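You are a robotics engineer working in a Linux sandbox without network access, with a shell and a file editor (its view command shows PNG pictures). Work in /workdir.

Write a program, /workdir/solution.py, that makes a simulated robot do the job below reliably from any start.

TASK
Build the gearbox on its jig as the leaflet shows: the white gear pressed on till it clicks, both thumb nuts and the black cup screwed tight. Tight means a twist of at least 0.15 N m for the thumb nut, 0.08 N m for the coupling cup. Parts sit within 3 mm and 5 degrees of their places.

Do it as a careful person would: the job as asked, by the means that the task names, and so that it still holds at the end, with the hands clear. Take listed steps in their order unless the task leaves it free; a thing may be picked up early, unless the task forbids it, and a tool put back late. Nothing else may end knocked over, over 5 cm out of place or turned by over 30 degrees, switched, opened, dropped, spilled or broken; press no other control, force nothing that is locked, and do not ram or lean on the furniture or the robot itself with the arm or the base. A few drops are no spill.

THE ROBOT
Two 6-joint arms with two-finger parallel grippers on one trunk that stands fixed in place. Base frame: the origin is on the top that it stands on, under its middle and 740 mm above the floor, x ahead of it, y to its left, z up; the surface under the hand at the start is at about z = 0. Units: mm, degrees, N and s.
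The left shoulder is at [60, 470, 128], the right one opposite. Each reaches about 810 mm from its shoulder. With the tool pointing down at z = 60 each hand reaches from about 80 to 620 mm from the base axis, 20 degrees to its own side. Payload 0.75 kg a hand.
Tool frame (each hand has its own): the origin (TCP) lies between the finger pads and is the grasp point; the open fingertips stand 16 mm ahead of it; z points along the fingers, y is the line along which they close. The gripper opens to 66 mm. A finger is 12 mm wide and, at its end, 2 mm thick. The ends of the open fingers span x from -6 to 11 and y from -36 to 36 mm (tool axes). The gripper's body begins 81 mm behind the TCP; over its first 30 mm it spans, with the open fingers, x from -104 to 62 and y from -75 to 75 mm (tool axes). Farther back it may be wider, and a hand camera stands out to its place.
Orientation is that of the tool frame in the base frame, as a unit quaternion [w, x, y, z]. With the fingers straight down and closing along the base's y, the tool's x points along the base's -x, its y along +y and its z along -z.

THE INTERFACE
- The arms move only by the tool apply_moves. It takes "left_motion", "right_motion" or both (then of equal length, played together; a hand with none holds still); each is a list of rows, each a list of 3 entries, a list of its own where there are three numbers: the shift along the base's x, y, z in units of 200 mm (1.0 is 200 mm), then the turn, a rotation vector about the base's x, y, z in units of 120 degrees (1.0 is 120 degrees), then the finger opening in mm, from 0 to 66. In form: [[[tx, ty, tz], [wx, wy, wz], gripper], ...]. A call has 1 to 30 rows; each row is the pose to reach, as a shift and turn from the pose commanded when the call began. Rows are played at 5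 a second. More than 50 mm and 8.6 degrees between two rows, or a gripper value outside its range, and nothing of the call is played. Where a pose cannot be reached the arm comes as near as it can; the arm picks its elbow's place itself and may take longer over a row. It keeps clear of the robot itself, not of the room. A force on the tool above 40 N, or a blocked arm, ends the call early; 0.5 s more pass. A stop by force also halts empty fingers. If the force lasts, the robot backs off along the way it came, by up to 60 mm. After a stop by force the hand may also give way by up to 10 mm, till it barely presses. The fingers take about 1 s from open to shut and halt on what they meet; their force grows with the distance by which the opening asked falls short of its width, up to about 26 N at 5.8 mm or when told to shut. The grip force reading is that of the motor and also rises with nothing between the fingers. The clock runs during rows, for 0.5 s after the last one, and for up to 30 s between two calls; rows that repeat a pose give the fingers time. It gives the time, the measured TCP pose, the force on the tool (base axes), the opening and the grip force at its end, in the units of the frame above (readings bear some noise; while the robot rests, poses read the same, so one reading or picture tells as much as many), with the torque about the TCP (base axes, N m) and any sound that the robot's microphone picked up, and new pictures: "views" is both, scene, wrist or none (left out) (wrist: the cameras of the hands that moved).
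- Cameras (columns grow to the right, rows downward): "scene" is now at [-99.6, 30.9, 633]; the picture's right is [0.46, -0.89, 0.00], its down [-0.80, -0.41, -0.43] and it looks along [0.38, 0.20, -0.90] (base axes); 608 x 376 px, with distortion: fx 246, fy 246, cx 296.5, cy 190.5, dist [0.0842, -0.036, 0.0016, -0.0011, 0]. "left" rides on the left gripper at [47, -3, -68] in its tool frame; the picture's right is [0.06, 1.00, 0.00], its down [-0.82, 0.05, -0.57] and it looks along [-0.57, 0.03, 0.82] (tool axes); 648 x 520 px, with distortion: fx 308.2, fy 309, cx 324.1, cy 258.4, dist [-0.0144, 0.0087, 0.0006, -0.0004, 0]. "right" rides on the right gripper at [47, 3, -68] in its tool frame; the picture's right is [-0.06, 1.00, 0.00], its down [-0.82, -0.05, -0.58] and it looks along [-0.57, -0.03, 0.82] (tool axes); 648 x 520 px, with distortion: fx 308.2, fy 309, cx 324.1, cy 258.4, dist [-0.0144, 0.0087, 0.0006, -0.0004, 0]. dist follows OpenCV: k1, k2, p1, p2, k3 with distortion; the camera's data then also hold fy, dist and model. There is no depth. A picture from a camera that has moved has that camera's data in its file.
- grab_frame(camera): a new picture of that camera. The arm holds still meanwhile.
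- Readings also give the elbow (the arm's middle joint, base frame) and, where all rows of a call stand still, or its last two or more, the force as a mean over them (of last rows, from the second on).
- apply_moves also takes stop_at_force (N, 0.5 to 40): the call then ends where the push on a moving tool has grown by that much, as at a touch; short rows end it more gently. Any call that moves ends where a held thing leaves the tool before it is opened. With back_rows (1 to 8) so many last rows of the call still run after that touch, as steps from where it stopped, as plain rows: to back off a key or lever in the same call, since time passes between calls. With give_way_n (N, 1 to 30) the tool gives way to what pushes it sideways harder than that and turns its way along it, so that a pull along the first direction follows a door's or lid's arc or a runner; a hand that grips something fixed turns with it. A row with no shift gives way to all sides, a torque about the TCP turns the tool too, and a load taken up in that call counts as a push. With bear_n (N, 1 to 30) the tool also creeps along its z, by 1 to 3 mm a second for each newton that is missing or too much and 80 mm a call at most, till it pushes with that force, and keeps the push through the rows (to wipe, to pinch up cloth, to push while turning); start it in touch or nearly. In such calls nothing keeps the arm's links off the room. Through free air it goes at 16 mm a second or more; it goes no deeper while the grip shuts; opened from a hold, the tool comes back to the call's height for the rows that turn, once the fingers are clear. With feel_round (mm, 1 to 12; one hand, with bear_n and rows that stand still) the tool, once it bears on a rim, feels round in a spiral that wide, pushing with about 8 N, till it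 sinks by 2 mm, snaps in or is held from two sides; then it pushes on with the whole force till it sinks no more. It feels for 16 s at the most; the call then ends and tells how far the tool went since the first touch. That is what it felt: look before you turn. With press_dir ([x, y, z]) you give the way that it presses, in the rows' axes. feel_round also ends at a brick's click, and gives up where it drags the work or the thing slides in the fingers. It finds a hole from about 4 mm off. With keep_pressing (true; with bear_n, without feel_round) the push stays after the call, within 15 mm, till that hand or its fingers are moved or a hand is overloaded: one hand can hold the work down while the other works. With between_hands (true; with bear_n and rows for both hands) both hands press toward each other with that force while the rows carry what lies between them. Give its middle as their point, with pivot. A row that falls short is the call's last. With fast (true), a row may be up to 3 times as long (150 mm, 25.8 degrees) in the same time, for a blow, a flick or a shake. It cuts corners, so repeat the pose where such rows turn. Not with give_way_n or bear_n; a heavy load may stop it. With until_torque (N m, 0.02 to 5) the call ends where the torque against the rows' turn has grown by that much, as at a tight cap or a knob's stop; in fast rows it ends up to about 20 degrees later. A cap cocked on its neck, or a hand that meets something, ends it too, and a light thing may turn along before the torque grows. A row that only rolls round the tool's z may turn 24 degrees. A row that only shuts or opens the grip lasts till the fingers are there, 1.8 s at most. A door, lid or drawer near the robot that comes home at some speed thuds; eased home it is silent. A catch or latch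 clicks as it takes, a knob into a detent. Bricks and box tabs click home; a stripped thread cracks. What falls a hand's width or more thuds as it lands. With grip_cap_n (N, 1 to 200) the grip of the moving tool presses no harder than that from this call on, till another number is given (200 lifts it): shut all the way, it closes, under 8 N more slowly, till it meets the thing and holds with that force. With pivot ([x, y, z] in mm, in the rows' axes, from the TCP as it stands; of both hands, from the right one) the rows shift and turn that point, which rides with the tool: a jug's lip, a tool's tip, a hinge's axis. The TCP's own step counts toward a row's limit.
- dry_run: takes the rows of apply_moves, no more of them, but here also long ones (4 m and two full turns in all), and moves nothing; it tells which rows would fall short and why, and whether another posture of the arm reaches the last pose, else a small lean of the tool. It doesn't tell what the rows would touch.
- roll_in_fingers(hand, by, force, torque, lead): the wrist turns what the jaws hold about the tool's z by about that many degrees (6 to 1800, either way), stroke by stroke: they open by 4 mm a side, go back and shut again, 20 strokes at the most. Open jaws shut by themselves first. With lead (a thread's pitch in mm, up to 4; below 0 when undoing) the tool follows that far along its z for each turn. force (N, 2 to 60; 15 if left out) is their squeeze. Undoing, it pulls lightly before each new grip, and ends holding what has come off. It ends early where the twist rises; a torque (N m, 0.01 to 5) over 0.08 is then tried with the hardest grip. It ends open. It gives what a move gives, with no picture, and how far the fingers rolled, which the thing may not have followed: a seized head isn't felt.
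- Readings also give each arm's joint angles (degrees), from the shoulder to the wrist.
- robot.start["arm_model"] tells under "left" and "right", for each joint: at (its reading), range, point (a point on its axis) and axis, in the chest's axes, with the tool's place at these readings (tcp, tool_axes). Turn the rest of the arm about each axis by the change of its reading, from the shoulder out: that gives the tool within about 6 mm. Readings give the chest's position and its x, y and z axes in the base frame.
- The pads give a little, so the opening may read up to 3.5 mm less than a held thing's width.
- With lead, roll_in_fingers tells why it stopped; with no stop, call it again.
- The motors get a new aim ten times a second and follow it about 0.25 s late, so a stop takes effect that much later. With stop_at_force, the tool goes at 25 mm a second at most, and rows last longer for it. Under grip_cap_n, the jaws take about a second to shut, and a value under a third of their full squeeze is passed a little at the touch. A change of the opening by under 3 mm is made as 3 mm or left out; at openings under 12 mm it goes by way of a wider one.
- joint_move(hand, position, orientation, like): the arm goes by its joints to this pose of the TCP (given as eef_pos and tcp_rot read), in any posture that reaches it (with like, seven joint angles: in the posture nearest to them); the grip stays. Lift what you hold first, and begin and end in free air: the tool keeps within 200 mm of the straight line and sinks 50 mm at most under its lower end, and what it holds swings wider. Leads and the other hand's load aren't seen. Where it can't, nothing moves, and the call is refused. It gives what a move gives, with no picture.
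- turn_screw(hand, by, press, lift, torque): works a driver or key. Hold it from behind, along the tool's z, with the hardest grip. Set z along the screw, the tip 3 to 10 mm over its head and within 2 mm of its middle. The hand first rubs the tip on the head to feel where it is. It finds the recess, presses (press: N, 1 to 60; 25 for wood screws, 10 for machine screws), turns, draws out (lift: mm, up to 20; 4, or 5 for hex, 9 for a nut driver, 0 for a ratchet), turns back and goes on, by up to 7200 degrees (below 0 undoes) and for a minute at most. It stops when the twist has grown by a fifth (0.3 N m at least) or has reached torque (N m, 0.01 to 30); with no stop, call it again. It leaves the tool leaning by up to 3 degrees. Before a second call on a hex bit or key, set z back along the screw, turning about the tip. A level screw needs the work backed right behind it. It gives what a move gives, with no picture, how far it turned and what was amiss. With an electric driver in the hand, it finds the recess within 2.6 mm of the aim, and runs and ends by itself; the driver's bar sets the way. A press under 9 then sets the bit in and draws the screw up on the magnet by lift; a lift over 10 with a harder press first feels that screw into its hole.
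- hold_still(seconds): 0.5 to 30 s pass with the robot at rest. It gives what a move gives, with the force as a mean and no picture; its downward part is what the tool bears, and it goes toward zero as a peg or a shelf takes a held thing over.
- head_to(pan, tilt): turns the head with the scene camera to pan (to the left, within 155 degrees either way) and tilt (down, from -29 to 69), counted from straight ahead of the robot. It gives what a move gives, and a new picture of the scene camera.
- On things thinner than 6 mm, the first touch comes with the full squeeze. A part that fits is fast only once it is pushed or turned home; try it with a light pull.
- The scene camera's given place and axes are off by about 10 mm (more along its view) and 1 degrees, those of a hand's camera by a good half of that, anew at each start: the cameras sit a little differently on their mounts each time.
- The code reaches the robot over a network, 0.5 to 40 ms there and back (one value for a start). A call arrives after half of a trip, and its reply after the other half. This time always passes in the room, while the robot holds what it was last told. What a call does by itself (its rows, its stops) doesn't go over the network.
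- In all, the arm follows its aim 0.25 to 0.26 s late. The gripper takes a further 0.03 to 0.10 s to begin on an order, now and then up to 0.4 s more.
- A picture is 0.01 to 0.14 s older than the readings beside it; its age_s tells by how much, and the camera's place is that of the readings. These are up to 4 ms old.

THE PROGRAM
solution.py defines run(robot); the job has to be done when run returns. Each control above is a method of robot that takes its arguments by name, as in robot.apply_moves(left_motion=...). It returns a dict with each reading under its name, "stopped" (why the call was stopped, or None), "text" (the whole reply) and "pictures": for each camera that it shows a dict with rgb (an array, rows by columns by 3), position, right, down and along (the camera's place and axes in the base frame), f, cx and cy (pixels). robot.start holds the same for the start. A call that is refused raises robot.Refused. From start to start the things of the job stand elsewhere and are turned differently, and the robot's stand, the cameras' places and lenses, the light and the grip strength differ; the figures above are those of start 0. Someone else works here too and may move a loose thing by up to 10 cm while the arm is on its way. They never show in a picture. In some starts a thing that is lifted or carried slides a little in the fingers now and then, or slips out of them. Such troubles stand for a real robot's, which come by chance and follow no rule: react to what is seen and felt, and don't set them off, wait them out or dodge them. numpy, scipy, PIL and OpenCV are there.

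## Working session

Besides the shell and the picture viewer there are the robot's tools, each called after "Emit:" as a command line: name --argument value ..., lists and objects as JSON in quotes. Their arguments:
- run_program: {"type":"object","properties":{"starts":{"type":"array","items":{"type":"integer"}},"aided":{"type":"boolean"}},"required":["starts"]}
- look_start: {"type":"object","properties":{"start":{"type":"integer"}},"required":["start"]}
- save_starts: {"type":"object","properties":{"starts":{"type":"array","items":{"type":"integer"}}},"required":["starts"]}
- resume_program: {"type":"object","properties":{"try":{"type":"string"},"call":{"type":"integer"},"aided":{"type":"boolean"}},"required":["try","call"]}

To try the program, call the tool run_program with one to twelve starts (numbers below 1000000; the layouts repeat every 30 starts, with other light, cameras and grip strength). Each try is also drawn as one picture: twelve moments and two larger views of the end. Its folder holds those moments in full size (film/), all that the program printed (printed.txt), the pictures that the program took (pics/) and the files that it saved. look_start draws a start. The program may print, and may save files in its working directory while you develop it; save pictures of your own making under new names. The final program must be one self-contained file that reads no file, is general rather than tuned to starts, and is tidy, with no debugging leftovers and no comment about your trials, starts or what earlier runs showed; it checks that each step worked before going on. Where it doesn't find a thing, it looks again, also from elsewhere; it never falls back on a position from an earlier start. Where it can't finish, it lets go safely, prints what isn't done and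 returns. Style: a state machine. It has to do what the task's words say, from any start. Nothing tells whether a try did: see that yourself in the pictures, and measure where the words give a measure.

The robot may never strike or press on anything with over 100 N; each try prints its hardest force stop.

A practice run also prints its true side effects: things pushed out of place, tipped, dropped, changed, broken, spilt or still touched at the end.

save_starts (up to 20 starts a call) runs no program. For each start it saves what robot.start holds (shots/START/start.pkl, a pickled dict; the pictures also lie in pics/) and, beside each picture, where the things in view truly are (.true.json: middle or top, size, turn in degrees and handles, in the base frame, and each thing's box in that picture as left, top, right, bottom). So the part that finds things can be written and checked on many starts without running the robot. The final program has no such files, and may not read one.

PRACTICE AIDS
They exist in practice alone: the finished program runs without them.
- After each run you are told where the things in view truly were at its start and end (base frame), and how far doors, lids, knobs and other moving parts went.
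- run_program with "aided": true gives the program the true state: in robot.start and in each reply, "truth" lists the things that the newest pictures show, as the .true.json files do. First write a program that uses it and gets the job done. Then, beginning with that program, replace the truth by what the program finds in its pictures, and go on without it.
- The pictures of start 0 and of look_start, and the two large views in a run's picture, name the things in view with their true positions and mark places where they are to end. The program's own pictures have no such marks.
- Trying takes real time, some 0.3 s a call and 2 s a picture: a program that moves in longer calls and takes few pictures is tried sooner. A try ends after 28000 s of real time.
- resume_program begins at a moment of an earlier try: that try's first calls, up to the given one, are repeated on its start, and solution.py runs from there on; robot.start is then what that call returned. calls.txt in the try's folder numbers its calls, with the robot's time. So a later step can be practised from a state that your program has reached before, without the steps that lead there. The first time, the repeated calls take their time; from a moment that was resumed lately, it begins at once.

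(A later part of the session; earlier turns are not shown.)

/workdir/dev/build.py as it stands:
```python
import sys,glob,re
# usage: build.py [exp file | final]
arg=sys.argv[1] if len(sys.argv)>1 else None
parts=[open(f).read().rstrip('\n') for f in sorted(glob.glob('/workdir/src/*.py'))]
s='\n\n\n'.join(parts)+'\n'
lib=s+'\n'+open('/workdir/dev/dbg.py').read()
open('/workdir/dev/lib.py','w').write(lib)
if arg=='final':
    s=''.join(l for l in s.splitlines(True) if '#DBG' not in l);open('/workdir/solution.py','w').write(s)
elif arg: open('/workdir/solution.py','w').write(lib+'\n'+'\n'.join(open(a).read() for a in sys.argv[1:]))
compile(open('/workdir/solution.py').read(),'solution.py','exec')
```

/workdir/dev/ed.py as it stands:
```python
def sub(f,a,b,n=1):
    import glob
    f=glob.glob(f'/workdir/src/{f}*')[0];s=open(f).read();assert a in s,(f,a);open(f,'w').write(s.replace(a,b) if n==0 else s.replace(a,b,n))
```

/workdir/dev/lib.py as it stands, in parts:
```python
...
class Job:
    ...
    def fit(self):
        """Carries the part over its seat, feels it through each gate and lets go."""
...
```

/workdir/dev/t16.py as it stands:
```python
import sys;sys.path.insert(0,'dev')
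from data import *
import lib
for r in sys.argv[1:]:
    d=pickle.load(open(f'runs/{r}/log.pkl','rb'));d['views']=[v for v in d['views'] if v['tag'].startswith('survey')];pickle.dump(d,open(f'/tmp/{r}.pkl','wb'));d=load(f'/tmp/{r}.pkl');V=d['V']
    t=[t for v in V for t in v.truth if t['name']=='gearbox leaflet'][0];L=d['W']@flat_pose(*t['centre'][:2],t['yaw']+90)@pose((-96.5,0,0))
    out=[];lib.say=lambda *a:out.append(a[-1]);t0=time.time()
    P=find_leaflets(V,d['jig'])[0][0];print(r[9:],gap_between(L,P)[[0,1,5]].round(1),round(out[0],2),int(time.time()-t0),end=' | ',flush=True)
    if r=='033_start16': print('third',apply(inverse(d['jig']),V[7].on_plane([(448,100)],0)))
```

```bash
cd /workdir && export OMP_NUM_THREADS=1 && sed -i 's/if fit.support < 0.45:\n        return \[(jig/X/' src/30_jig.py && python - <<'E'
import sys;sys.path.insert(0,'dev')
from ed import sub
sub('30','if fit.support < 0.45:','if fit.support < 0.25:')
sub('30','(40, 40, 1, 0.1, 0.1, 8), (6, 4, 3), trials)','(40, 40, 2, 0.3, 0.3, 8), (8, 6, 4, 3), trials)')
E
python dev/build.py; python dev/t16.py 029_start14 033_start{19,26,27,9,29,18} & python dev/t16.py 032_start{1,3,4,6,15,17,28} 029_start2 > /tmp/o2; wait; cat /tmp/o2
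```

```text
14 [ 2.6  2.  -1.5] 0.37 1 | 19 [ 0.9  0.7 -0.2] 0.42 2 | 26 [ 1.4  1.  -0.1] 0.39 2 | 27 [ 3.6  2.7 -1.5] 0.38 2 | 9 [ 2.9 72.2  0.2] 0.45 1 | 29 [  1.1 -67.8   0.1] 0.38 1 | 18 [ 0.  -0.4  0.4] 0.48 2 | 1 [ 1. -0. -0.] 0.76 2 | 3 [ 2.3 -0.7  0.4] 0.69 2 | 4 [  0.8 -95.    0.4] 0.42 2 | 6 [ 4.6  0.7 -0.6] 0.42 1 | 15 [  6.1 -34.1   0.6] 0.53 2 | 17 [ 1.4 -0.4  0.2] 0.68 1 | 28 [ 2.9  1.8 -1. ] 0.42 2 | 2 [ 1.3  0.  -0. ] 0.83 1 | 
```

```bash
cd /workdir && ls && wc -l src/*.py && cat src/10_geometry.py
```

```text
dev
old
pics
runs
shots
solution.py
src
start0
v
  144 src/10_geometry.py
  275 src/20_vision.py
   82 src/30_jig.py
  184 src/35_parts.py
  144 src/37_find.py
  292 src/40_arm.py
   82 src/50_plan.py
  583 src/60_job.py
 1786 total
from collections import Counter

import cv2
import numpy as np
from scipy.spatial import ConvexHull
from scipy.spatial.transform import Rotation


# ---------------------------------------------------------------- geometry

UP = np.array([0.0, 0.0, 1.0])
inverse = np.linalg.inv
norm = np.linalg.norm


def turn(vector):
    """Rotation matrix of a rotation vector in degrees."""
    return cv2.Rodrigues(np.radians(np.asarray(vector, float)))[0]


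def turn_vector(matrix):
    return Rotation.from_matrix(matrix).as_rotvec(degrees=True)


def pose(position=(0, 0, 0), rotation=None):
    frame = np.eye(4)
    frame[:3, 3] = position
    if rotation is not None:
        frame[:3, :3] = rotation
    return frame


def flat_pose(x, y, yaw=0.0, z=0.0):
    return pose((x, y, z), turn(yaw * UP))


def apply(frame, points):
    return np.asarray(points, float) @ frame[:3, :3].T + frame[:3, 3]


def shifted(frame, by):
    return pose(by) @ frame


def gap_between(start, end):
    """The shift and the turn from one pose to another."""
    return np.r_[end[:3, 3] - start[:3, 3], turn_vector(end[:3, :3] @ start[:3, :3].T)]


def unit(vector):
    return vector / max(norm(vector), 1e-9)


def wrap(angle):
    return (angle + 180) % 360 - 180


def heading(vector):
    return np.degrees(np.arctan2(vector[1], vector[0]))


def direction(angle):
    return np.array([np.cos(np.radians(angle)), np.sin(np.radians(angle)), 0.0])


def swing(start, end):
    """Rotation vector of the shortest turn from one direction to another."""
    axis = np.cross(start, end)
    return unit(axis) * np.degrees(np.arctan2(norm(axis), np.dot(start, end)))


def tilt_of(frame):
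    return norm(swing(UP, frame[:3, 2]))


def upright(frame):
    """Whether the frame's z is about plumb, either way up."""
    return abs(frame[2, 2]) > 0.99


def pointing_down(yaw, lean=(0, 0, 0)):
    """Tool axes with the camera looking toward yaw, leaned by a rotation vector."""
    return turn(lean) @ turn(yaw * UP) @ np.diag([-1.0, 1.0, -1.0])


def lean_toward(bearing, angle):
    """The lean that swings the fingertips toward a bearing."""
    return -angle * direction(bearing + 90)


def grid(*axes):
    return np.stack(np.meshgrid(*axes, indexing="ij"), -1).reshape(-1, len(axes)).astype(float)


def jacobian(function, x, step=1e-3):
    base = function(x)
    return base, np.stack([(function(x + step * e) - base) / step for e in np.eye(len(x))], -1)


class Solid:
    """A convex body, kept as its corners and its bounding planes."""

    def __init__(self, corners):
        self.corners = np.asarray(corners, float)
        self.planes = np.unique(ConvexHull(self.corners).equations.round(5), axis=0)

    def distance(self, points):
        """How far each point is outside, at least."""
        return (points @ self.planes[:, :3].T + self.planes[:, 3]).max(1)

    def hides(self, points, eye):
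        """Which points have this body between them and the eye."""
        start = points @ self.planes[:, :3].T + self.planes[:, 3]
        slope = eye @ self.planes[:, :3].T + self.planes[:, 3] - start
        crossing = -start / np.where(abs(slope) < 1e-9, 1e-9, slope)
        enter = np.where(slope < 0, crossing, 0).max(1).clip(0)
        leave = np.where(slope >= 0, crossing, 1).min(1).clip(None, 1)
        return (leave - enter) * norm(eye - points, axis=1) > 0.5


def box(x, y, z):
    return Solid(grid(x, y, z))


def cylinder(radius, bottom, top, at=(0, 0)):
    rim = [np.add(at, radius * direction(a)[:2]) for a in range(0, 360, 20)]
    return Solid([(*p, z) for p in rim for z in (bottom, top)])


def distances(points, bodies):
    """How far each point is from the nearest of some (pose, solids) bodies."""
    return np.min([solid.distance(apply(inverse(frame), points))
                   for frame, solids in bodies for solid in solids], axis=0)


def skyline(points, bodies, margin):
    """The height of the bodies under each point, each ringed by a margin and a slope."""
    top = np.zeros(len(points))
    for frame, solids in bodies:
        for solid in solids:
            heights = apply(frame, solid.corners)[:, 2]
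            level = apply(inverse(frame), points * (1, 1, 0) + heights.mean() * UP)
            top = np.maximum(top, heights.max() - 1.5 * (solid.distance(level) - margin).clip(0))
    return top
```

```bash
cd /workdir && cat src/20_vision.py src/30_jig.py
```

```text
# ---------------------------------------------------------------- pictures and outlines
# An outline is an array with a row for each sample: point, tangent and contrast.
# Seen from the camera, the inside lies to the left of the tangent.

ANY, DARK, LIGHT, BLUE, NOT_BLUE, RED, NOT_RED, YELLOW, GREY, DULL, CRIMSON = range(11)
CONTRASTS = np.array([
    [0, 0, 0], [0.5, 0.5, 0.3], [-0.5, -0.5, -0.3], [1.2, 0, -0.8], [-1.2, 0, 0.8],
    [-1.3, 1.3, 0], [1.3, -1.3, 0], [-0.4, -0.4, 1.5], [1.2, 0, -1.2], [1.2, -0.3, -0.3],
    [-0.85, 1.3, 0],
], np.float32)
FAINTEST_EDGE = 7.0
TIP = 15.5
PAD_X = 3.0


def samples(points, tangents, contrast):
    return np.column_stack([points, np.broadcast_to(tangents, np.shape(points)),
                            np.full(len(points), contrast)])


def line(start, end, contrast, count):
    start, end = np.asarray(start, float), np.asarray(end, float)
    share = (np.arange(count)[:, None] + 1) / (count + 1)
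    return samples(start + share * (end - start), unit(end - start), contrast)


def ring(radius, z, contrast, count, at=(0, 0)):
    angle = np.arange(count) * 2 * np.pi / count
    cos, sin = np.cos(angle), np.sin(angle)
    points = np.column_stack([at[0] + radius * cos, at[1] + radius * sin, np.full(count, z)])
    return samples(points, np.column_stack([-sin, cos, 0 * cos]), contrast)


def rectangle(x, y, z, contrast, spacing):
    corners = np.array([(x[0], y[0], z), (x[1], y[0], z), (x[1], y[1], z), (x[0], y[1], z)])
    return np.vstack([line(a, b, contrast, max(2, int(norm(b - a) / spacing)))
                      for a, b in zip(corners, np.roll(corners, -1, 0))])


def facing(outline, eye):
    """Which samples of a level outline top a wall that the eye can see."""
    return ((eye - outline[:, :3]) * np.cross(outline[:, 3:6], UP)).sum(1) > 0


def either_side(outline, eye):
    """A level outline, run the other way round where the eye is under it."""
    outline = outline.copy()
    outline[outline[:, 2] > eye[2], 3:6] *= -1
    return outline


def near_half(outline, eye):
    return ((eye - outline[:, :3]) * outline[:, :3])[:, :2].sum(1) > 0


def silhouette(top, bottom, eye, in_front=facing):
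    """The outer edge of a prism's two ends, from the outline of its top."""
    wall, foot = in_front(top, eye), top.copy()
    foot[:, 2] = bottom
    return either_side(np.vstack([top[wall != (eye[2] > top[:, 2])], foot[wall != (eye[2] < bottom)]]), eye)


def end_face(top, bottom, eye):
    """The marks on whichever end is turned to the eye."""
    slant = 0.2 * norm(eye[:2])
    return either_side(np.vstack([top[eye[2] > top[:, 2] + slant], bottom[eye[2] < bottom[:, 2] - slant]]), eye)


def both_ends(top, bottom, eye):
    foot = top.copy()
    foot[:, 2] = bottom
    return end_face(top, foot, eye)


def flanks(radius, bottom, top, contrast, count, eye, at=(0, 0)):
    """The two sides of an upright cylinder."""
    toward = eye[:2] - at
    if norm(toward) < 1.5 * radius:
        return np.zeros((0, 7))
    half = np.degrees(np.arccos(radius / norm(toward)))
    right, left = (at + radius * direction(heading(toward) + s * half)[:2] for s in (1, -1))
    return np.vstack([line((*right, bottom), (*right, top), contrast, count),
                      line((*left, top), (*left, bottom), contrast, count)])


def drum(radius, bottom, top, contrast, count, eye, at=(0, 0)):
    return np.vstack([silhouette(ring(radius, top, contrast, count, at), bottom, eye),
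                      flanks(radius, bottom, top, contrast, int((top - bottom) / 3), eye, at)])


def finger_outline(gap):
    corners = np.array([(14.2, 12.7, -10), (9.2, 1.95, 15), (9.2, 0, 15), (-0.7, 0, 15.1),
                        (-16.9, 4.5, -29.9)]) + (0, gap / 2, 0)
    edges = []
    for side in (-1, 1):
        for first, count in ((0, 14), (2, 5), (3, 14)):
            ends = corners[first:first + 2] * (1, side, 1)
            edges.append(line(*ends[::side], DARK, count))
    return np.vstack(edges)


def finger_solids(gap):
    blade = np.vstack([grid((-1.2, 9.9), (-0.2, 2.6), (15.6,)), grid((-29, 25), (6, 36), (-60,))])
    root = grid((-28, 30), (2.5, 50), (-60, -44))
    return [Solid((corners + (0, gap / 2, 0)) * (1, side, 1))
            for corners in (blade, root) for side in (-1, 1)]


class View:
    """A hand camera's picture with the joint angles at which it was taken."""

    def __init__(self, arm, picture, joints, gap):
        self.arm, self.picture, self.joints, self.gap = arm, picture, joints, gap
        self.rgb, self.correction = picture["rgb"], np.eye(4)
        self.size = np.array(self.rgb.shape[1::-1])
        self.focal = np.array([picture["f"], picture.get("fy", picture["f"])])
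        self.centre = np.array([picture["cx"], picture["cy"]]) - 0.5
        self.distortion = np.asarray(picture.get("dist", np.zeros(5)), float)
        self.fingers = finger_solids(gap)

    @property
    def tool(self):
        return self.correction @ self.arm.tool_at(self.joints)

    @property
    def camera(self):
        return self.tool @ self.arm.mount

    def pixels(self, points):
        """Projects points that are given in the camera's frame."""
        flat = (points[..., :2] / points[..., 2:].clip(1e-3)).clip(-3, 3)
        x, y = flat[..., 0], flat[..., 1]
        k1, k2, p1, p2 = self.distortion[:4]
        r = x * x + y * y
        gain = 1 + k1 * r + k2 * r * r
        return self.centre + self.focal * np.stack(
            [x * gain + 2 * p1 * x * y + p2 * (r + 2 * x * x),
             y * gain + p1 * (r + 2 * y * y) + 2 * p2 * x * y], -1)

    def project(self, points):
        return self.pixels(apply(inverse(self.camera), points))

    def on_plane(self, pixels, z):
        """Where the rays of these pixels meet the level z."""
        flat = (np.reshape(pixels, (-1, 1, 2)) - self.centre) / self.focal
        flat = cv2.undistortPoints(flat, np.eye(3), self.distortion).reshape(-1, 2)
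        camera = self.camera
        rays = np.column_stack([flat, np.ones(len(flat))]) @ camera[:3, :3].T
        return camera[:3, 3] + rays * (z - camera[2, 3]) / rays[:, 2:].clip(None, -1e-3)

    def sees(self, points, bodies=()):
        """Which points are in the picture and not behind the fingers or a (pose, solids) body."""
        pixels, eye = self.project(points), self.camera[:3, 3]
        seen = ((pixels > 3) & (pixels < self.size - 4)).all(1)
        for frame, solids in [(self.tool, self.fingers), *bodies]:
            back = inverse(frame)
            for solid in solids:
                seen &= ~solid.hides(apply(back, points), apply(back, eye))
        return seen

    def colours(self, pixels):
        """The colours at a two-dimensional array of pixel positions."""
        pixels = pixels.astype(np.float32)
        return cv2.remap(self.rgb, pixels[..., 0], pixels[..., 1], cv2.INTER_CUBIC,
                         borderMode=cv2.BORDER_REPLICATE).astype(np.float32)


def edge_strength(change, contrast):
    """How well each outward change of colour (sample, place, rgb) suits its sample."""
    contrast = contrast.astype(int)
    signed = np.einsum("spc,sc->sp", change, CONTRASTS[contrast])
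    return np.where(contrast[:, None] == ANY, 0.7 * norm(change, axis=2), signed)


def trace(view, outline, frame):
    """Pixels and outward normals of an outline whose frame is given in the camera's."""
    pixels = view.pixels(apply(frame, outline[:, :3]))
    along = view.pixels(apply(frame, outline[:, :3] + 0.1 * outline[:, 3:6])) - pixels
    along /= norm(along, axis=1)[:, None].clip(1e-9)
    return pixels, along[:, ::-1] * (-1, 1)


def edges_near(view, pixels, normals, contrast, reach):
    """Offsets along the normals and strengths of the edges near each sample."""
    steps = np.arange(-reach - 1, reach + 1.01, 0.5)
    across = pixels[:, None] + steps[None, :, None] * normals[:, None]
    along = (normals[:, ::-1] * (-1, 1))[:, None]
    profile = sum(view.colours(across + side * along) for side in (-1, 0, 1)) / 3
    strength = edge_strength(profile[:, 2:] - profile[:, :-2], contrast)
    before, here, after = strength[:, :-2], strength[:, 1:-1], strength[:, 2:]
    peak = (here >= before) & (here > after) & (here > FAINTEST_EDGE)
    bend = (before - 2 * here + after).clip(None, -1e-6)
    return steps[2:-2] + (0.25 * (before - after) / bend).clip(-0.5, 0.5), here * peak


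class Fit:
    """Fits the parameters x of place(x), a pose, so that an outline lies on the edges in the views.

    outline_for(eye) gives the outline, spread the expected size of each parameter,
    and trials a set of parameters to begin the search from. Support is the share of the
    visible outline that was found, and share the part of the outline that is visible.
    """

    def __init__(self, views, outline_for, place, spread, reaches, trials=None, solids=(), bodies=()):
        self.views, self.outline_for, self.place = views, outline_for, place
        self.solids, self.bodies = solids, bodies
        self.prior = np.diag(1 / np.square(np.asarray(spread, float)))
        self.x = np.zeros(len(spread))
        self.support, self.share, self.evidence = 0.0, 0.0, 0.0
        if trials is not None:
            self.search(np.pad(trials, ((0, 0), (0, len(spread) - trials.shape[1]))))
        for reach in reaches:
            self.refine(reach)
        self.pose = place(self.x)

    def linearised(self):
        """For each view the visible samples, their pixels, normals and motion with each parameter."""
        frame, slopes = jacobian(self.place, self.x)
        sights, shares = [], []
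        for view in self.views:
            to_camera = inverse(view.camera)
            outline = self.outline_for(inverse(to_camera @ frame)[:3, 3])
            seen = view.sees(apply(frame, outline[:, :3]), [(frame, self.solids), *self.bodies])
            shares.append(seen.sum() / max(len(seen), 1))
            if seen.sum() >= 8:
                pixels, normals = trace(view, outline[seen], to_camera @ frame)
                motion = [view.pixels(apply(to_camera @ (frame + 1e-3 * slope), outline[seen, :3])) - pixels
                          for slope in np.moveaxis(slopes, 2, 0)]
                sights.append((view, outline[seen], pixels, normals, 1e3 * np.stack(motion, -1)))
        self.share = np.mean(shares)
        return sights

    def search(self, trials):
        scores = [np.zeros((1, len(trials)))]
        for view, outline, pixels, normals, motion in self.linearised():
            places, step = pixels[:, None] + np.swapaxes(motion @ trials.T, 1, 2), 1.3 * normals[:, None]
            change = view.colours(places + step) - view.colours(places - step)
            scores.append(np.tanh(edge_strength(change, outline[:, 6]) / 50))
        score = np.vstack(scores).mean(0) - 0.004 * (trials @ self.prior * trials).sum(1)
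        self.x = trials[np.argmax(score)].copy()

    def refine(self, reach):
        sights = [(outline, pixels, normals, motion, *edges_near(view, pixels, normals, outline[:, 6], reach))
                  for view, outline, pixels, normals, motion in self.linearised()]
        if not sights:
            self.support, self.evidence = 0.0, 0.0
            return
        outline, pixels, normals, motion, offsets, strength = map(np.concatenate, zip(*sights))
        slopes = np.einsum("sck,sc->sk", motion, normals)
        rows, step = np.arange(len(outline)), np.zeros(len(self.x))
        for width in reach * np.array([0.8, 0.6, 0.45, 0.35, 0.3]):
            misses = offsets - (slopes @ step)[:, None]
            best = np.argmax(strength / (1 + (misses / (2 * width)) ** 2), axis=1)
            found, miss = offsets[rows, best], misses[rows, best]
            weight = 3 * np.tanh(strength[rows, best] / 25) / (1 + (miss / width) ** 2) ** 2
            certainty = slopes.T @ (slopes * weight[:, None]) + self.prior
            step = np.linalg.solve(certainty, slopes.T @ (weight * found) - self.prior @ self.x)
        self.x = self.x + step
        tolerance = (0.27 * norm(motion[..., :3], axis=(1, 2))).clip(0.9)
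        hits = (strength[rows, best] > 0) & (abs(found - slopes @ step) < tolerance)
        self.support, self.evidence = hits.sum() / max(len(hits), 40), (hits - 0.4).sum()
        self.matches = [a[hits] for a in (outline[:, :3], pixels + found[:, None] * normals, normals)]
        self.outline, self.hits, self.error, self.view = outline, hits, np.sqrt(np.diag(inverse(certainty))), self.views[0]  #DBG


def best_of(fits):
    return max(fits, key=lambda fit: fit.support)


def nudged(frame):
    """place(x) for a shift along the base's axes and a turn about the frame's origin."""
    def place(x):
        x = np.pad(x, (0, 6 - len(x)))
        return pose(frame[:3, 3] + x[:3], turn(x[3:]) @ frame[:3, :3])
    return place
# ---------------------------------------------------------------- the jig
# Its frame lies on the bench under the plate's middle, with the label toward -x.

PLATE_TOP, BASE_TOP, POCKET_FLOOR, SHOULDER_TOP, POST_TOP = 8.0, 19.9, 16.0, 45.9, 68.3
INPUT_Y, OUTPUT_Y = 21.85, -15.7
POSTS_Y = (62.55, -60.25)
JIG_SOLIDS = [box((-38, 38), (-96, 96), (0, PLATE_TOP)),
              box((-20.8, 20.8), (-71.4, 73), (0, BASE_TOP)),
              *(cylinder(7.5, 0, SHOULDER_TOP, (0, y)) for y in POSTS_Y),
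              *(cylinder(3.0, 0, POST_TOP, (0, y)) for y in POSTS_Y)]


def jig_outline(eye):
    parts = [silhouette(rectangle((-38, 38), (-96, 96), PLATE_TOP, BLUE, 5), 0, eye),
             rectangle((-34.74, -25.52), (-30.3, 30.2), PLATE_TOP, LIGHT, 3),
             rectangle((-20.8, 20.8), (-71.4, 73), BASE_TOP, ANY, 5)]
    for y in (INPUT_Y, OUTPUT_Y):
        parts.append(ring(13.9, BASE_TOP, ANY, 24, (0, y)))
    for y in POSTS_Y:
        parts += [ring(2.62, POST_TOP, ANY, 10, (0, y)), ring(7.4, SHOULDER_TOP, ANY, 16, (0, y)),
                  flanks(7.45, BASE_TOP, SHOULDER_TOP, ANY, 4, eye, (0, y))]
    for corner in grid((-30.15, 30.15), (-88.37, 88.37)):
        parts.append(ring(3.48, 9.7, NOT_BLUE, 8, corner))
    return np.vstack(parts)


def blobs(mask, smallest):
    """The convex hulls of a mask's larger patches."""
    contours = cv2.findContours(mask.astype(np.uint8), cv2.RETR_EXTERNAL, cv2.CHAIN_APPROX_SIMPLE)[0]
    return [cv2.convexHull(c)[:, 0] for c in contours if cv2.contourArea(c) > smallest]


def blue_rectangles(view, z):
    """Middle, length, width and heading of each blue patch, taken to lie at the level z."""
    rgb = cv2.GaussianBlur(view.rgb, (0, 0), 1).astype(np.float32)
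    blue = rgb[..., 2] - rgb[..., 0] > 0.06 * (rgb[..., 2] + rgb[..., 0]) + 3
    for hull in blobs(cv2.morphologyEx(blue.astype(np.uint8), cv2.MORPH_CLOSE, np.ones((5, 5))), 200):
        middle, (a, b), angle = cv2.minAreaRect(view.on_plane(hull, z)[:, :2].astype(np.float32))
        yield np.array(middle), max(a, b), min(a, b), angle + (0 if a > b else 90)


def fit_jig(view, guess, slack):
    """Fits the jig's whole pose, starting up to slack mm from the guess."""
    span = np.arange(-slack, slack + 0.1, 1.0)
    return Fit([view], jig_outline, nudged(guess), [slack, slack, slack] + [slack / 5] * 3,
               (9, 6, 4, 2.5, 1.5, 1.5), grid(span, span, (-slack / 2, 0, slack / 2)), JIG_SOLIDS)


def find_jig(views):
    """The best fit of the jig in any of these views, or None."""
    fits = [fit_jig(view, flat_pose(*middle, angle + quarter), 12)
            for view in views for middle, length, width, angle in blue_rectangles(view, PLATE_TOP)
            if 160 < length < 235 and 58 < width < 110 for quarter in (90, -90)]
    fits = [fit for fit in fits if fit.support > 0.55 and fit.share > 0.5]
    return max(fits, key=lambda fit: fit.support * np.sqrt(fit.share), default=None)


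# ---------------------------------------------------------------- the leaflets
# They lean back along the far side of the bench. A leaflet's frame lies in the middle of its foot.

def leaflet_solid(y=(-210, 210)):
    return Solid(np.vstack([grid((0, 195), y, [0]), grid((134, 195), y, [265])]))


def leaflet_outline(eye):
    corners = [(67, 210, 133), (0, 210, 0), (0, -210, 0), (67, -210, 133)]
    return np.vstack([line(a, b, GREY, count)
                      for a, b, count in zip(corners, corners[1:], (15, 30, 15))])


def find_leaflets(views, jig):
    """The leaflet behind the jig as it is seen, and the room for the others on either side."""
    trials = grid(np.arange(-20, 21, 2.5), np.arange(-25, 26, 2.5), [0], [0], [0], np.arange(-7, 8))
    views = [view for view in views if view.arm.side == "left" and view.tool[2, 3] > 235]
    fit = max((Fit(views, leaflet_outline, nudged(jig @ flat_pose(x, y)),
                   (40, 40, 2, 0.3, 0.3, 8), (8, 6, 4, 3), trials)
               for x in (130, 175) for y in range(-100, 101, 50)), key=lambda fit: fit.evidence)
    others = jig @ flat_pose(160, 0), [leaflet_solid((-999, -440)), leaflet_solid((400, 999))]
    say(" leaflet", (inverse(jig) @ fit.pose)[:3, 3], heading((inverse(jig) @ fit.pose)[:3, 0]), fit.support)  #DBG
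    if fit.support < 0.25:
        return [(jig @ flat_pose(150, 0), [leaflet_solid((-250, 250))]), others]
    return [(fit.pose, [leaflet_solid()]), others]
```

```bash
cd /workdir && cat src/35_parts.py src/37_find.py
```

```text
# ---------------------------------------------------------------- the parts
# A part's frame lies under its middle. The bridge's y runs toward its shorter end.

BRIDGE_POCKETS_Y, BRIDGE_HOLE_Y, BRIDGE_BLOCK_Y = (20.6, -17.05), 61.4, (-36.1, 39.6)


def teeth(count, module, z, contrast):
    """The tips and flanks of a spur gear's teeth."""
    pitch = count * module / 2
    tooth = np.array([(pitch + module, 0, z, 0, 1, 0, contrast),
                      (pitch, -0.68 * module, z, 0.94, 0.34, 0, contrast),
                      (pitch, 0.68 * module, z, -0.94, 0.34, 0, contrast)])
    spins = [turn(UP * 360 * k / count) for k in range(count)]
    return np.vstack([samples(tooth[:, :3] @ s.T, tooth[:, 3:6] @ s.T, contrast) for s in spins])


def bearing_outline(eye):
    return both_ends(np.vstack([ring(10.9, 8, RED, 48), ring(6.9, 8, NOT_RED, 32)]), 0, eye)


def spacer_outline(eye):
    bore = ring(4.7, 8, DULL, 40)
    return np.vstack([drum(7.95, 0.4, 7.6, CRIMSON, 48, eye),
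                      both_ends(bore[facing(bore, eye)], 0, eye)])


def nut_outline(eye):
    neck = np.vstack([ring(3.15, 0, ANY, 16), ring(6, 0, ANY, 24)])
    return np.vstack([drum(11.8, 3, 13, YELLOW, 48, eye),
                      end_face(ring(3.15, 13, ANY, 24), neck, eye)])


def gear_outline(eye):
    holes = [ring(2.4, 9, DARK, 10, 13.1 * direction(a)[:2]) for a in range(0, 360, 45)]
    return both_ends(np.vstack([ring(4.95, 9, DARK, 24), *holes]), 0, eye)


def cup_outline(eye):
    return np.vstack([drum(9.8, 0, 28, DARK, 48, eye), end_face(ring(6.6, 28, DARK, 24), ring(4.2, 0, DARK, 24), eye)])


def input_shaft_outline(eye):
    steps = np.vstack([ring(6.25, 31.9, LIGHT, 40), ring(4.97, 59.9, ANY, 24)])
    top = np.vstack([ring(3.6, 76.1, ANY, 24), steps[near_half(steps, eye)]])
    parts = [both_ends(teeth(16, 1.255, 26.3, ANY), 12, eye), flanks(11.15, 12, 26, ANY, 5, eye),
             end_face(top, ring(3.7, 0, ANY, 24), eye), flanks(4.15, 61, 75, GREY, 6, eye)]
    if norm(eye[:2]) > abs(eye[2]):
        parts += [flanks(4.8, 32, 60, ANY, 12, eye), silhouette(ring(10, 26, YELLOW, 24), 12, eye)]
    return np.vstack(parts)


def output_shaft_outline(eye):
    if norm(eye) < 230:
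        rim = silhouette(teeth(44, 1.25, 24.6, DARK), 14.8, eye, near_half)
    else:
        rim = drum(28.2, 14.8, 24.6, DARK, 80, eye)
    return np.vstack([rim, end_face(ring(3.7, 57, ANY, 32), ring(3.7, 0, ANY, 32), eye),
                      flanks(4.8, 32, 56, ANY, 10, eye)])


def bridge_outline(eye):
    rim = rectangle((-18.9, 18.9), (-72, 72), 8, BLUE, 4)
    rim[(rim[:, 1] > BRIDGE_BLOCK_Y[0]) & (rim[:, 1] < BRIDGE_BLOCK_Y[1]), 2] = 12
    parts = [silhouette(rim, 0, eye)]
    parts += [line((-19, y, 12), (19, y, 12), ANY, 8) for y in BRIDGE_BLOCK_Y]
    parts += [ring(3.15, 8, DARK, 16, (0, y)) for y in (BRIDGE_HOLE_Y, -BRIDGE_HOLE_Y)]
    for y in BRIDGE_POCKETS_Y:
        parts += [ring(6.25, 8, ANY, 20, (0, y)), ring(13.7, 12, ANY, 24, (0, y))]
    return np.vstack(parts)


class Kind:
    """What is known of a kind of part.

    The fingers close to its width, with their tips at the height tips_at, and lean against its
    axis by no more than slant when they fit it. Its look repeats with each period of spin.
    At the height middle, the first radius of each pair has more of its tint than the second.
    Besides upright, it can lie at the tilts in rests. A reversible part is the same both ways up.
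    """

    def __init__(self, name, outline, solids, width, tips_at, middle, tint, radii,
                 period=0, rests=(), slant=12, reversible=False):
        self.name, self.outline, self.solids, self.width, self.tips_at = name, outline, solids, width, tips_at
        self.middle, self.tint, self.radii = middle, np.float32(tint), radii
        self.period, self.rests, self.slant, self.reversible = period, rests, slant, reversible
        self.corners = np.vstack([solid.corners for solid in solids])
        self.radius, self.height = norm(self.corners[:, :2], axis=1).max(), self.corners[:, 2].max()

    def fills(self, gap):
        """Whether fingers that stand at this gap can have it between them."""
        return abs(gap - self.width) < 0.5 + 0.12 * self.width

    def resting(self, spot, yaw=0.0, tilt=0.0, floor=0.0):
        """Its pose when it lies on a floor with its middle over the spot."""
        rotation = turn(yaw * UP) @ turn((0, tilt, 0))
        foot = spot[:2] - self.middle * rotation[:2, 2]
        return pose((*foot, floor - (self.corners @ rotation[2]).min()), rotation)


BEARING = Kind("bearing", bearing_outline, [cylinder(13, 0, 7.8)],
               width=25.5, tips_at=3.3, middle=7, tint=(6, -6, 0), radii=[(9, 14), (9, 4)],
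               reversible=True)
SPACER = Kind("spacer", spacer_outline, [cylinder(7.8, 0, 7.8)],
              width=15.5, tips_at=2.5, middle=5, tint=(2, -2, 0), radii=[(5, 14)],
              rests=[90], reversible=True)
NUT = Kind("thumb nut", nut_outline, [cylinder(11.3, 3.2, 12.8), cylinder(5.8, 0, 12)],
           width=23, tips_at=3, middle=10, tint=(-2, 6, -4), radii=[(7, 18)], rests=[180, 90])
GEAR = Kind("white gear", gear_outline, [cylinder(20.5, 0, 8.8)],
            width=41, tips_at=2.5, middle=9, tint=(-2, 0, 5), radii=[(8, 26), (17, 26), (8, 0)],
            period=45, reversible=True)
CUP = Kind("cup", cup_outline, [cylinder(9.5, 0, 27.8)],
           width=19, tips_at=14, middle=14, tint=(-1.2, 0, 0), radii=[(4, 22)], rests=[90, 180])
INPUT_SHAFT = Kind("input shaft", input_shaft_outline,
                   [cylinder(9.5, 12.2, 25.8), cylinder(4.6, 0, 60), cylinder(3.4, 0, 75.8)],
                   width=9, tips_at=42, middle=24, tint=(-2, 6, -4), radii=[(7, 17)],
                   period=22.5, rests=[96], slant=60)
OUTPUT_SHAFT = Kind("output shaft", output_shaft_outline, [cylinder(26.5, 14.2, 23.8), cylinder(4.6, 0, 55.8)],
                    width=9, tips_at=35, middle=20, tint=(-1.2, 0, 0), radii=[(15, 38)],
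                    period=360 / 44, rests=[33, 124], slant=35)
BRIDGE = Kind("bridge", bridge_outline, [box((-18.5, 18.5), (-71.5, 71.5), (0, 7.8))],
              width=38, tips_at=2.5, middle=8, tint=(-1, 0, 1), radii=[(12, 80)], period=360)


class Part:
    def __init__(self, kind, frame, support=1.0):
        if kind.reversible and frame[2, 2] < 0:
            frame = frame @ pose(kind.height * UP, turn((180, 0, 0)))
        self.kind, self.pose, self.support = kind, frame, support

    @property
    def spot(self):
        return apply(self.pose, self.kind.middle * UP)

    @property
    def body(self):
        return self.pose, self.kind.solids


def spun(frame, about):
    """place(x) for a shift and a turn in the frame about, and a spin round the part's own axis."""
    within = inverse(about) @ frame
    return lambda x: about @ pose(x[:3], turn(x[3:6])) @ within @ flat_pose(0, 0, x[6])


def fit_part(views, kind, guess, shift, lean=(0.1, 0.1, 0.1), about=None, bodies=()):
    """Fits a part that may be shifted and turned by about so much from the guess."""
    about = pose(apply(guess, kind.middle * UP)) if about is None else about
    step = norm(views[0].camera[:3, 3] - about[:3, 3]) / 170
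    spans = [np.linspace(-s, s, 2 * int(s / size + 0.5) + 1) if s > size / 2 else [0]
             for s, size in zip((*shift, *lean), (step, step, 7, 12, 12, 12 - kind.radius / 7))]
    toothed = 0 < kind.period < 360
    trials = grid(*spans, (-3, -1.5, 0, 1.5, 3) if toothed else [0])
    fits = [Fit(views, kind.outline, spun(guess @ flat_pose(0, 0, spin), about), [*shift, *lean, 10 if toothed else 0.1],
                (4, 3, 2, 1.5), trials, kind.solids, bodies)
            for spin in (np.arange(0, kind.period - 1, 7.5) if toothed else [0])]
    return best_of(fits)


def squared(held):
    """A pose in the tool's frame, put midway between the pads and parallel to them."""
    axis = held[:3, 2]
    return pose(held[:3, 3] * (1, 0, 1), turn(swing(axis, axis * (1, 0, 1))) @ held[:3, :3])


def fit_held(view, kind, held):
    """Fits a part between the fingers, where it may have swung or slid along its axis."""
    pads = pose((PAD_X, 0, TIP - 4))

    def moved(angle, slide, lean=(1, 6, 2)):
        swung = view.tool @ pads @ pose(rotation=turn((0, angle, 0))) @ inverse(pads)
        guess = swung @ squared(held) @ pose(-slide * UP)
        return fit_part([view], kind, guess, (2, 1, 0.5), lean, view.tool @ pads)

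    fit, tall = moved(0, 0), kind.height > 20
    if not tall and kind.radius < 20 and abs(fit.x[4]) < 4.5:
        fit = moved(0, 0, (0.3, 0.3, 0.3))  # a small part doesn't show so slight a lean
    searches = [((-3, 3), (0, 3), 1.1),
                (range(-36, 37, 3 if tall else 6), (-4, 0, 4, 8) if tall else (0, 4), 1.25)]
    for angles, slides, margin in searches:
        if fit.support < 0.75:
            other = max((moved(angle, slide) for angle in angles for slide in slides),
                        key=lambda fit: fit.evidence)
            fit = other if other.evidence > margin * fit.evidence + 4 else fit
    return fit
# ---------------------------------------------------------------- finding the parts

LIKELY, SURE = 0.5, 0.7
STAND_FLOOR = 5.0
MAP_STEP = 2.0


def tint_map(kind, views, points, rank):
    """A level grid of points in a kind's tint, at that rank among the views that see each point."""
    few = points[2::5, 2::5]
    layers = []
    for view in views:
        near = norm(few - view.camera[:3, 3], axis=2) < 560
        seen = view.sees(few.reshape(-1, 3)).reshape(near.shape) & near
        seen = cv2.resize(seen.astype(np.float32), points.shape[1::-1]) > 0.99
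        tint = np.log(view.colours(view.project(points)) + 12) @ kind.tint
        layers.append(np.where(seen, tint, np.nan))
    layers = np.sort(layers, axis=0)
    place = rank * (np.isfinite(layers).sum(0) - 1).clip(0)
    tint = np.take_along_axis(layers, np.int64([np.floor(place), np.ceil(place)]), 0).mean(0)
    bench = np.median(np.append(tint[np.isfinite(tint)], 0))
    return tint.clip(bench).astype(np.float32)


def likeness(tint, radii):
    """How much more tint there is round each point at the first radii than at the second."""
    def beside(offset):
        return cv2.warpAffine(tint, pose(offset / MAP_STEP)[:2, [0, 1, 3]], tint.shape[::-1],
                              borderMode=cv2.BORDER_REPLICATE)

    excess = [beside(on * direction(a)) - beside(off * direction(a))
              for on, off in radii for a in np.arange(0, 360, 22.5)]
    return np.nan_to_num(np.tanh(excess)).mean(0)


def peaks(score, points):
    top = (score == cv2.dilate(score, np.ones((13, 13)))) & (score > 0.12)
    return list(points[top][np.argsort(-score[top])])


def spots_aloft(kind, views, points, bodies):
    """Where a kind's tint shows at any height at which the bench or a body could bear it."""
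    on, off = kind.radii[0]
    highest = skyline(points.reshape(-1, 3), bodies, 0).reshape(points.shape[:2]) + kind.middle + 20
    levels = np.arange(8, 90, 9)
    scores = np.array([
        likeness(tint_map(kind, views, points + level * UP, 0.7), [(on, 1.2 * off)])
        * (level < highest) for level in levels])
    return peaks(scores.max(0), points + levels[scores.argmax(0), None] * UP)


def nearest_views(spot, views, bodies):
    around = spot + grid((-8, 8), (-8, 8), [0])
    clear = [view for view in views if view.sees(around, bodies).all()]
    return sorted(clear, key=lambda view: norm(view.camera[:3, 3] - spot))[:4]


def confirm(kind, guesses, views, bodies):
    """The part that best fits one of these poses, with its mean support in the nearest views."""
    views = nearest_views(apply(guesses[0], kind.middle * UP), views, bodies)
    if not views:
        return Part(kind, guesses[0], 0.0)
    lean = np.array([0.1, 0.1, 10 if len(guesses) > 1 else 3 if kind is BRIDGE else 0.1])
    best = best_of(fit_part([view], kind, guess, (12, 12, 0.5), lean, bodies=bodies)
                   for view in views[:2] for guess in guesses)
    fits = [fit_part([view], kind, best.pose, (2.5, 2.5, 1), lean / 2, bodies=bodies)
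            for view in views]
    return Part(kind, best.pose, np.mean([fit.support for fit in fits]))


def confirm_askew(kind, spot, views, bodies):
    """The part that best fits near a spot, however it is tilted and whatever it lies on."""
    views = nearest_views(spot + 5 * UP, views, bodies)
    if len(views) < 2:
        return Part(kind, pose(spot), 0.0)
    guesses = [pose(spot, turn(yaw * UP) @ turn((0, tilt, 0))) @ pose(-kind.middle * UP)
               for tilt, count in zip(range(0, 181, 30), (1, 6, 10, 12, 10, 6, 1))
               for yaw in range(0, 360, 360 // count) if tilt <= 90 or not kind.reversible]
    fits = [fit_part([view], kind, guess, (9, 9, 0.5), (4, 4, 4), bodies=bodies)
            for view in views[:2] for guess in guesses]

    def in_depth(fit):
        middle = apply(fit.pose, kind.middle * UP)
        ray = pose(middle, turn(swing(UP, fit.views[0].camera[:3, 3] - middle)))
        for depth in (21, 3):
            fit = fit_part(views, kind, fit.pose, (1.5, 1.5, depth), (8, 8, 3), ray, bodies)
        corners = apply(fit.pose, kind.corners)
        sunk = -min(corners[:, 2].min(), distances(corners, bodies).min())
        return Part(kind, fit.pose, fit.support - 0.1 - 0.03 * max(0.0, sunk - 4))

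    return best_of(map(in_depth, sorted(fits, key=lambda fit: -fit.support)[:12]))


def bridge_guesses(views, area):
    """Both ways round on each blue patch of about the bridge's size."""
    found = []
    for view in views:
        for middle, length, width, angle in blue_rectangles(view, 6):
            if (125 < length < 175 and 30 < width < 65 and inside(area, middle)
                    and all(norm(middle - guess[:2, 3]) > 6 for guess in found)):
                found += [flat_pose(*middle, angle + quarter) for quarter in (90, -90)]
    return found


def inside(area, spot):
    return all(low < value < high for (low, high), value in zip(area, spot))


def find_parts(kind, count, views, area, bodies, known, thorough):
    """Up to count parts of a kind in or next to an area, other than the known ones."""
    def new(spot, others):
        return all(norm(spot - other.spot) > 12 for other in others)

    def surest(parts):
        kept = []
        for part in sorted(parts, key=lambda part: -part.support):
            if part.support > LIKELY and new(part.spot, kept + known):
                kept.append(part)
        return kept[:count]

    def lacking(parts, support):
        return sum(part.support > support for part in surest(parts)) < count

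    area = [(low - 20, high + 20) for low, high in area]
    if kind is BRIDGE:
        return surest(confirm(kind, [guess], views, bodies) for guess in bridge_guesses(views, area))
    xs, ys = (np.arange(*span, MAP_STEP) for span in area)
    points = grid(xs, ys, [0]).reshape(len(xs), len(ys), 3)
    middles = points + kind.middle * UP
    spots = peaks(likeness(tint_map(kind, views, middles, 0.5), kind.radii), middles)
    spots = [spot for spot in spots if new(spot, known)][:12]
    floor = STAND_FLOOR if kind is INPUT_SHAFT else 0
    parts = [confirm(kind, [kind.resting(spot, floor=floor)], views, bodies) for spot in spots]
    for tilt in kind.rests:
        if lacking(parts, SURE):
            yaws = range(0, 360, 20) if tilt < 180 else [0]
            parts += [confirm(kind, [kind.resting(spot, yaw, tilt) for yaw in yaws], views, bodies)
                      for spot in spots[:5]]
    if thorough and lacking(parts, 0.8):
        spots = [spot for spot in spots_aloft(kind, views, points, bodies) if new(spot, known)]
        for spot in [*(part.spot for part in surest(parts)), *spots[:7]]:
            if lacking(parts, SURE) or not new(spot, surest(parts)):
                parts.append(confirm_askew(kind, spot, views, bodies))
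    return surest(parts)
```

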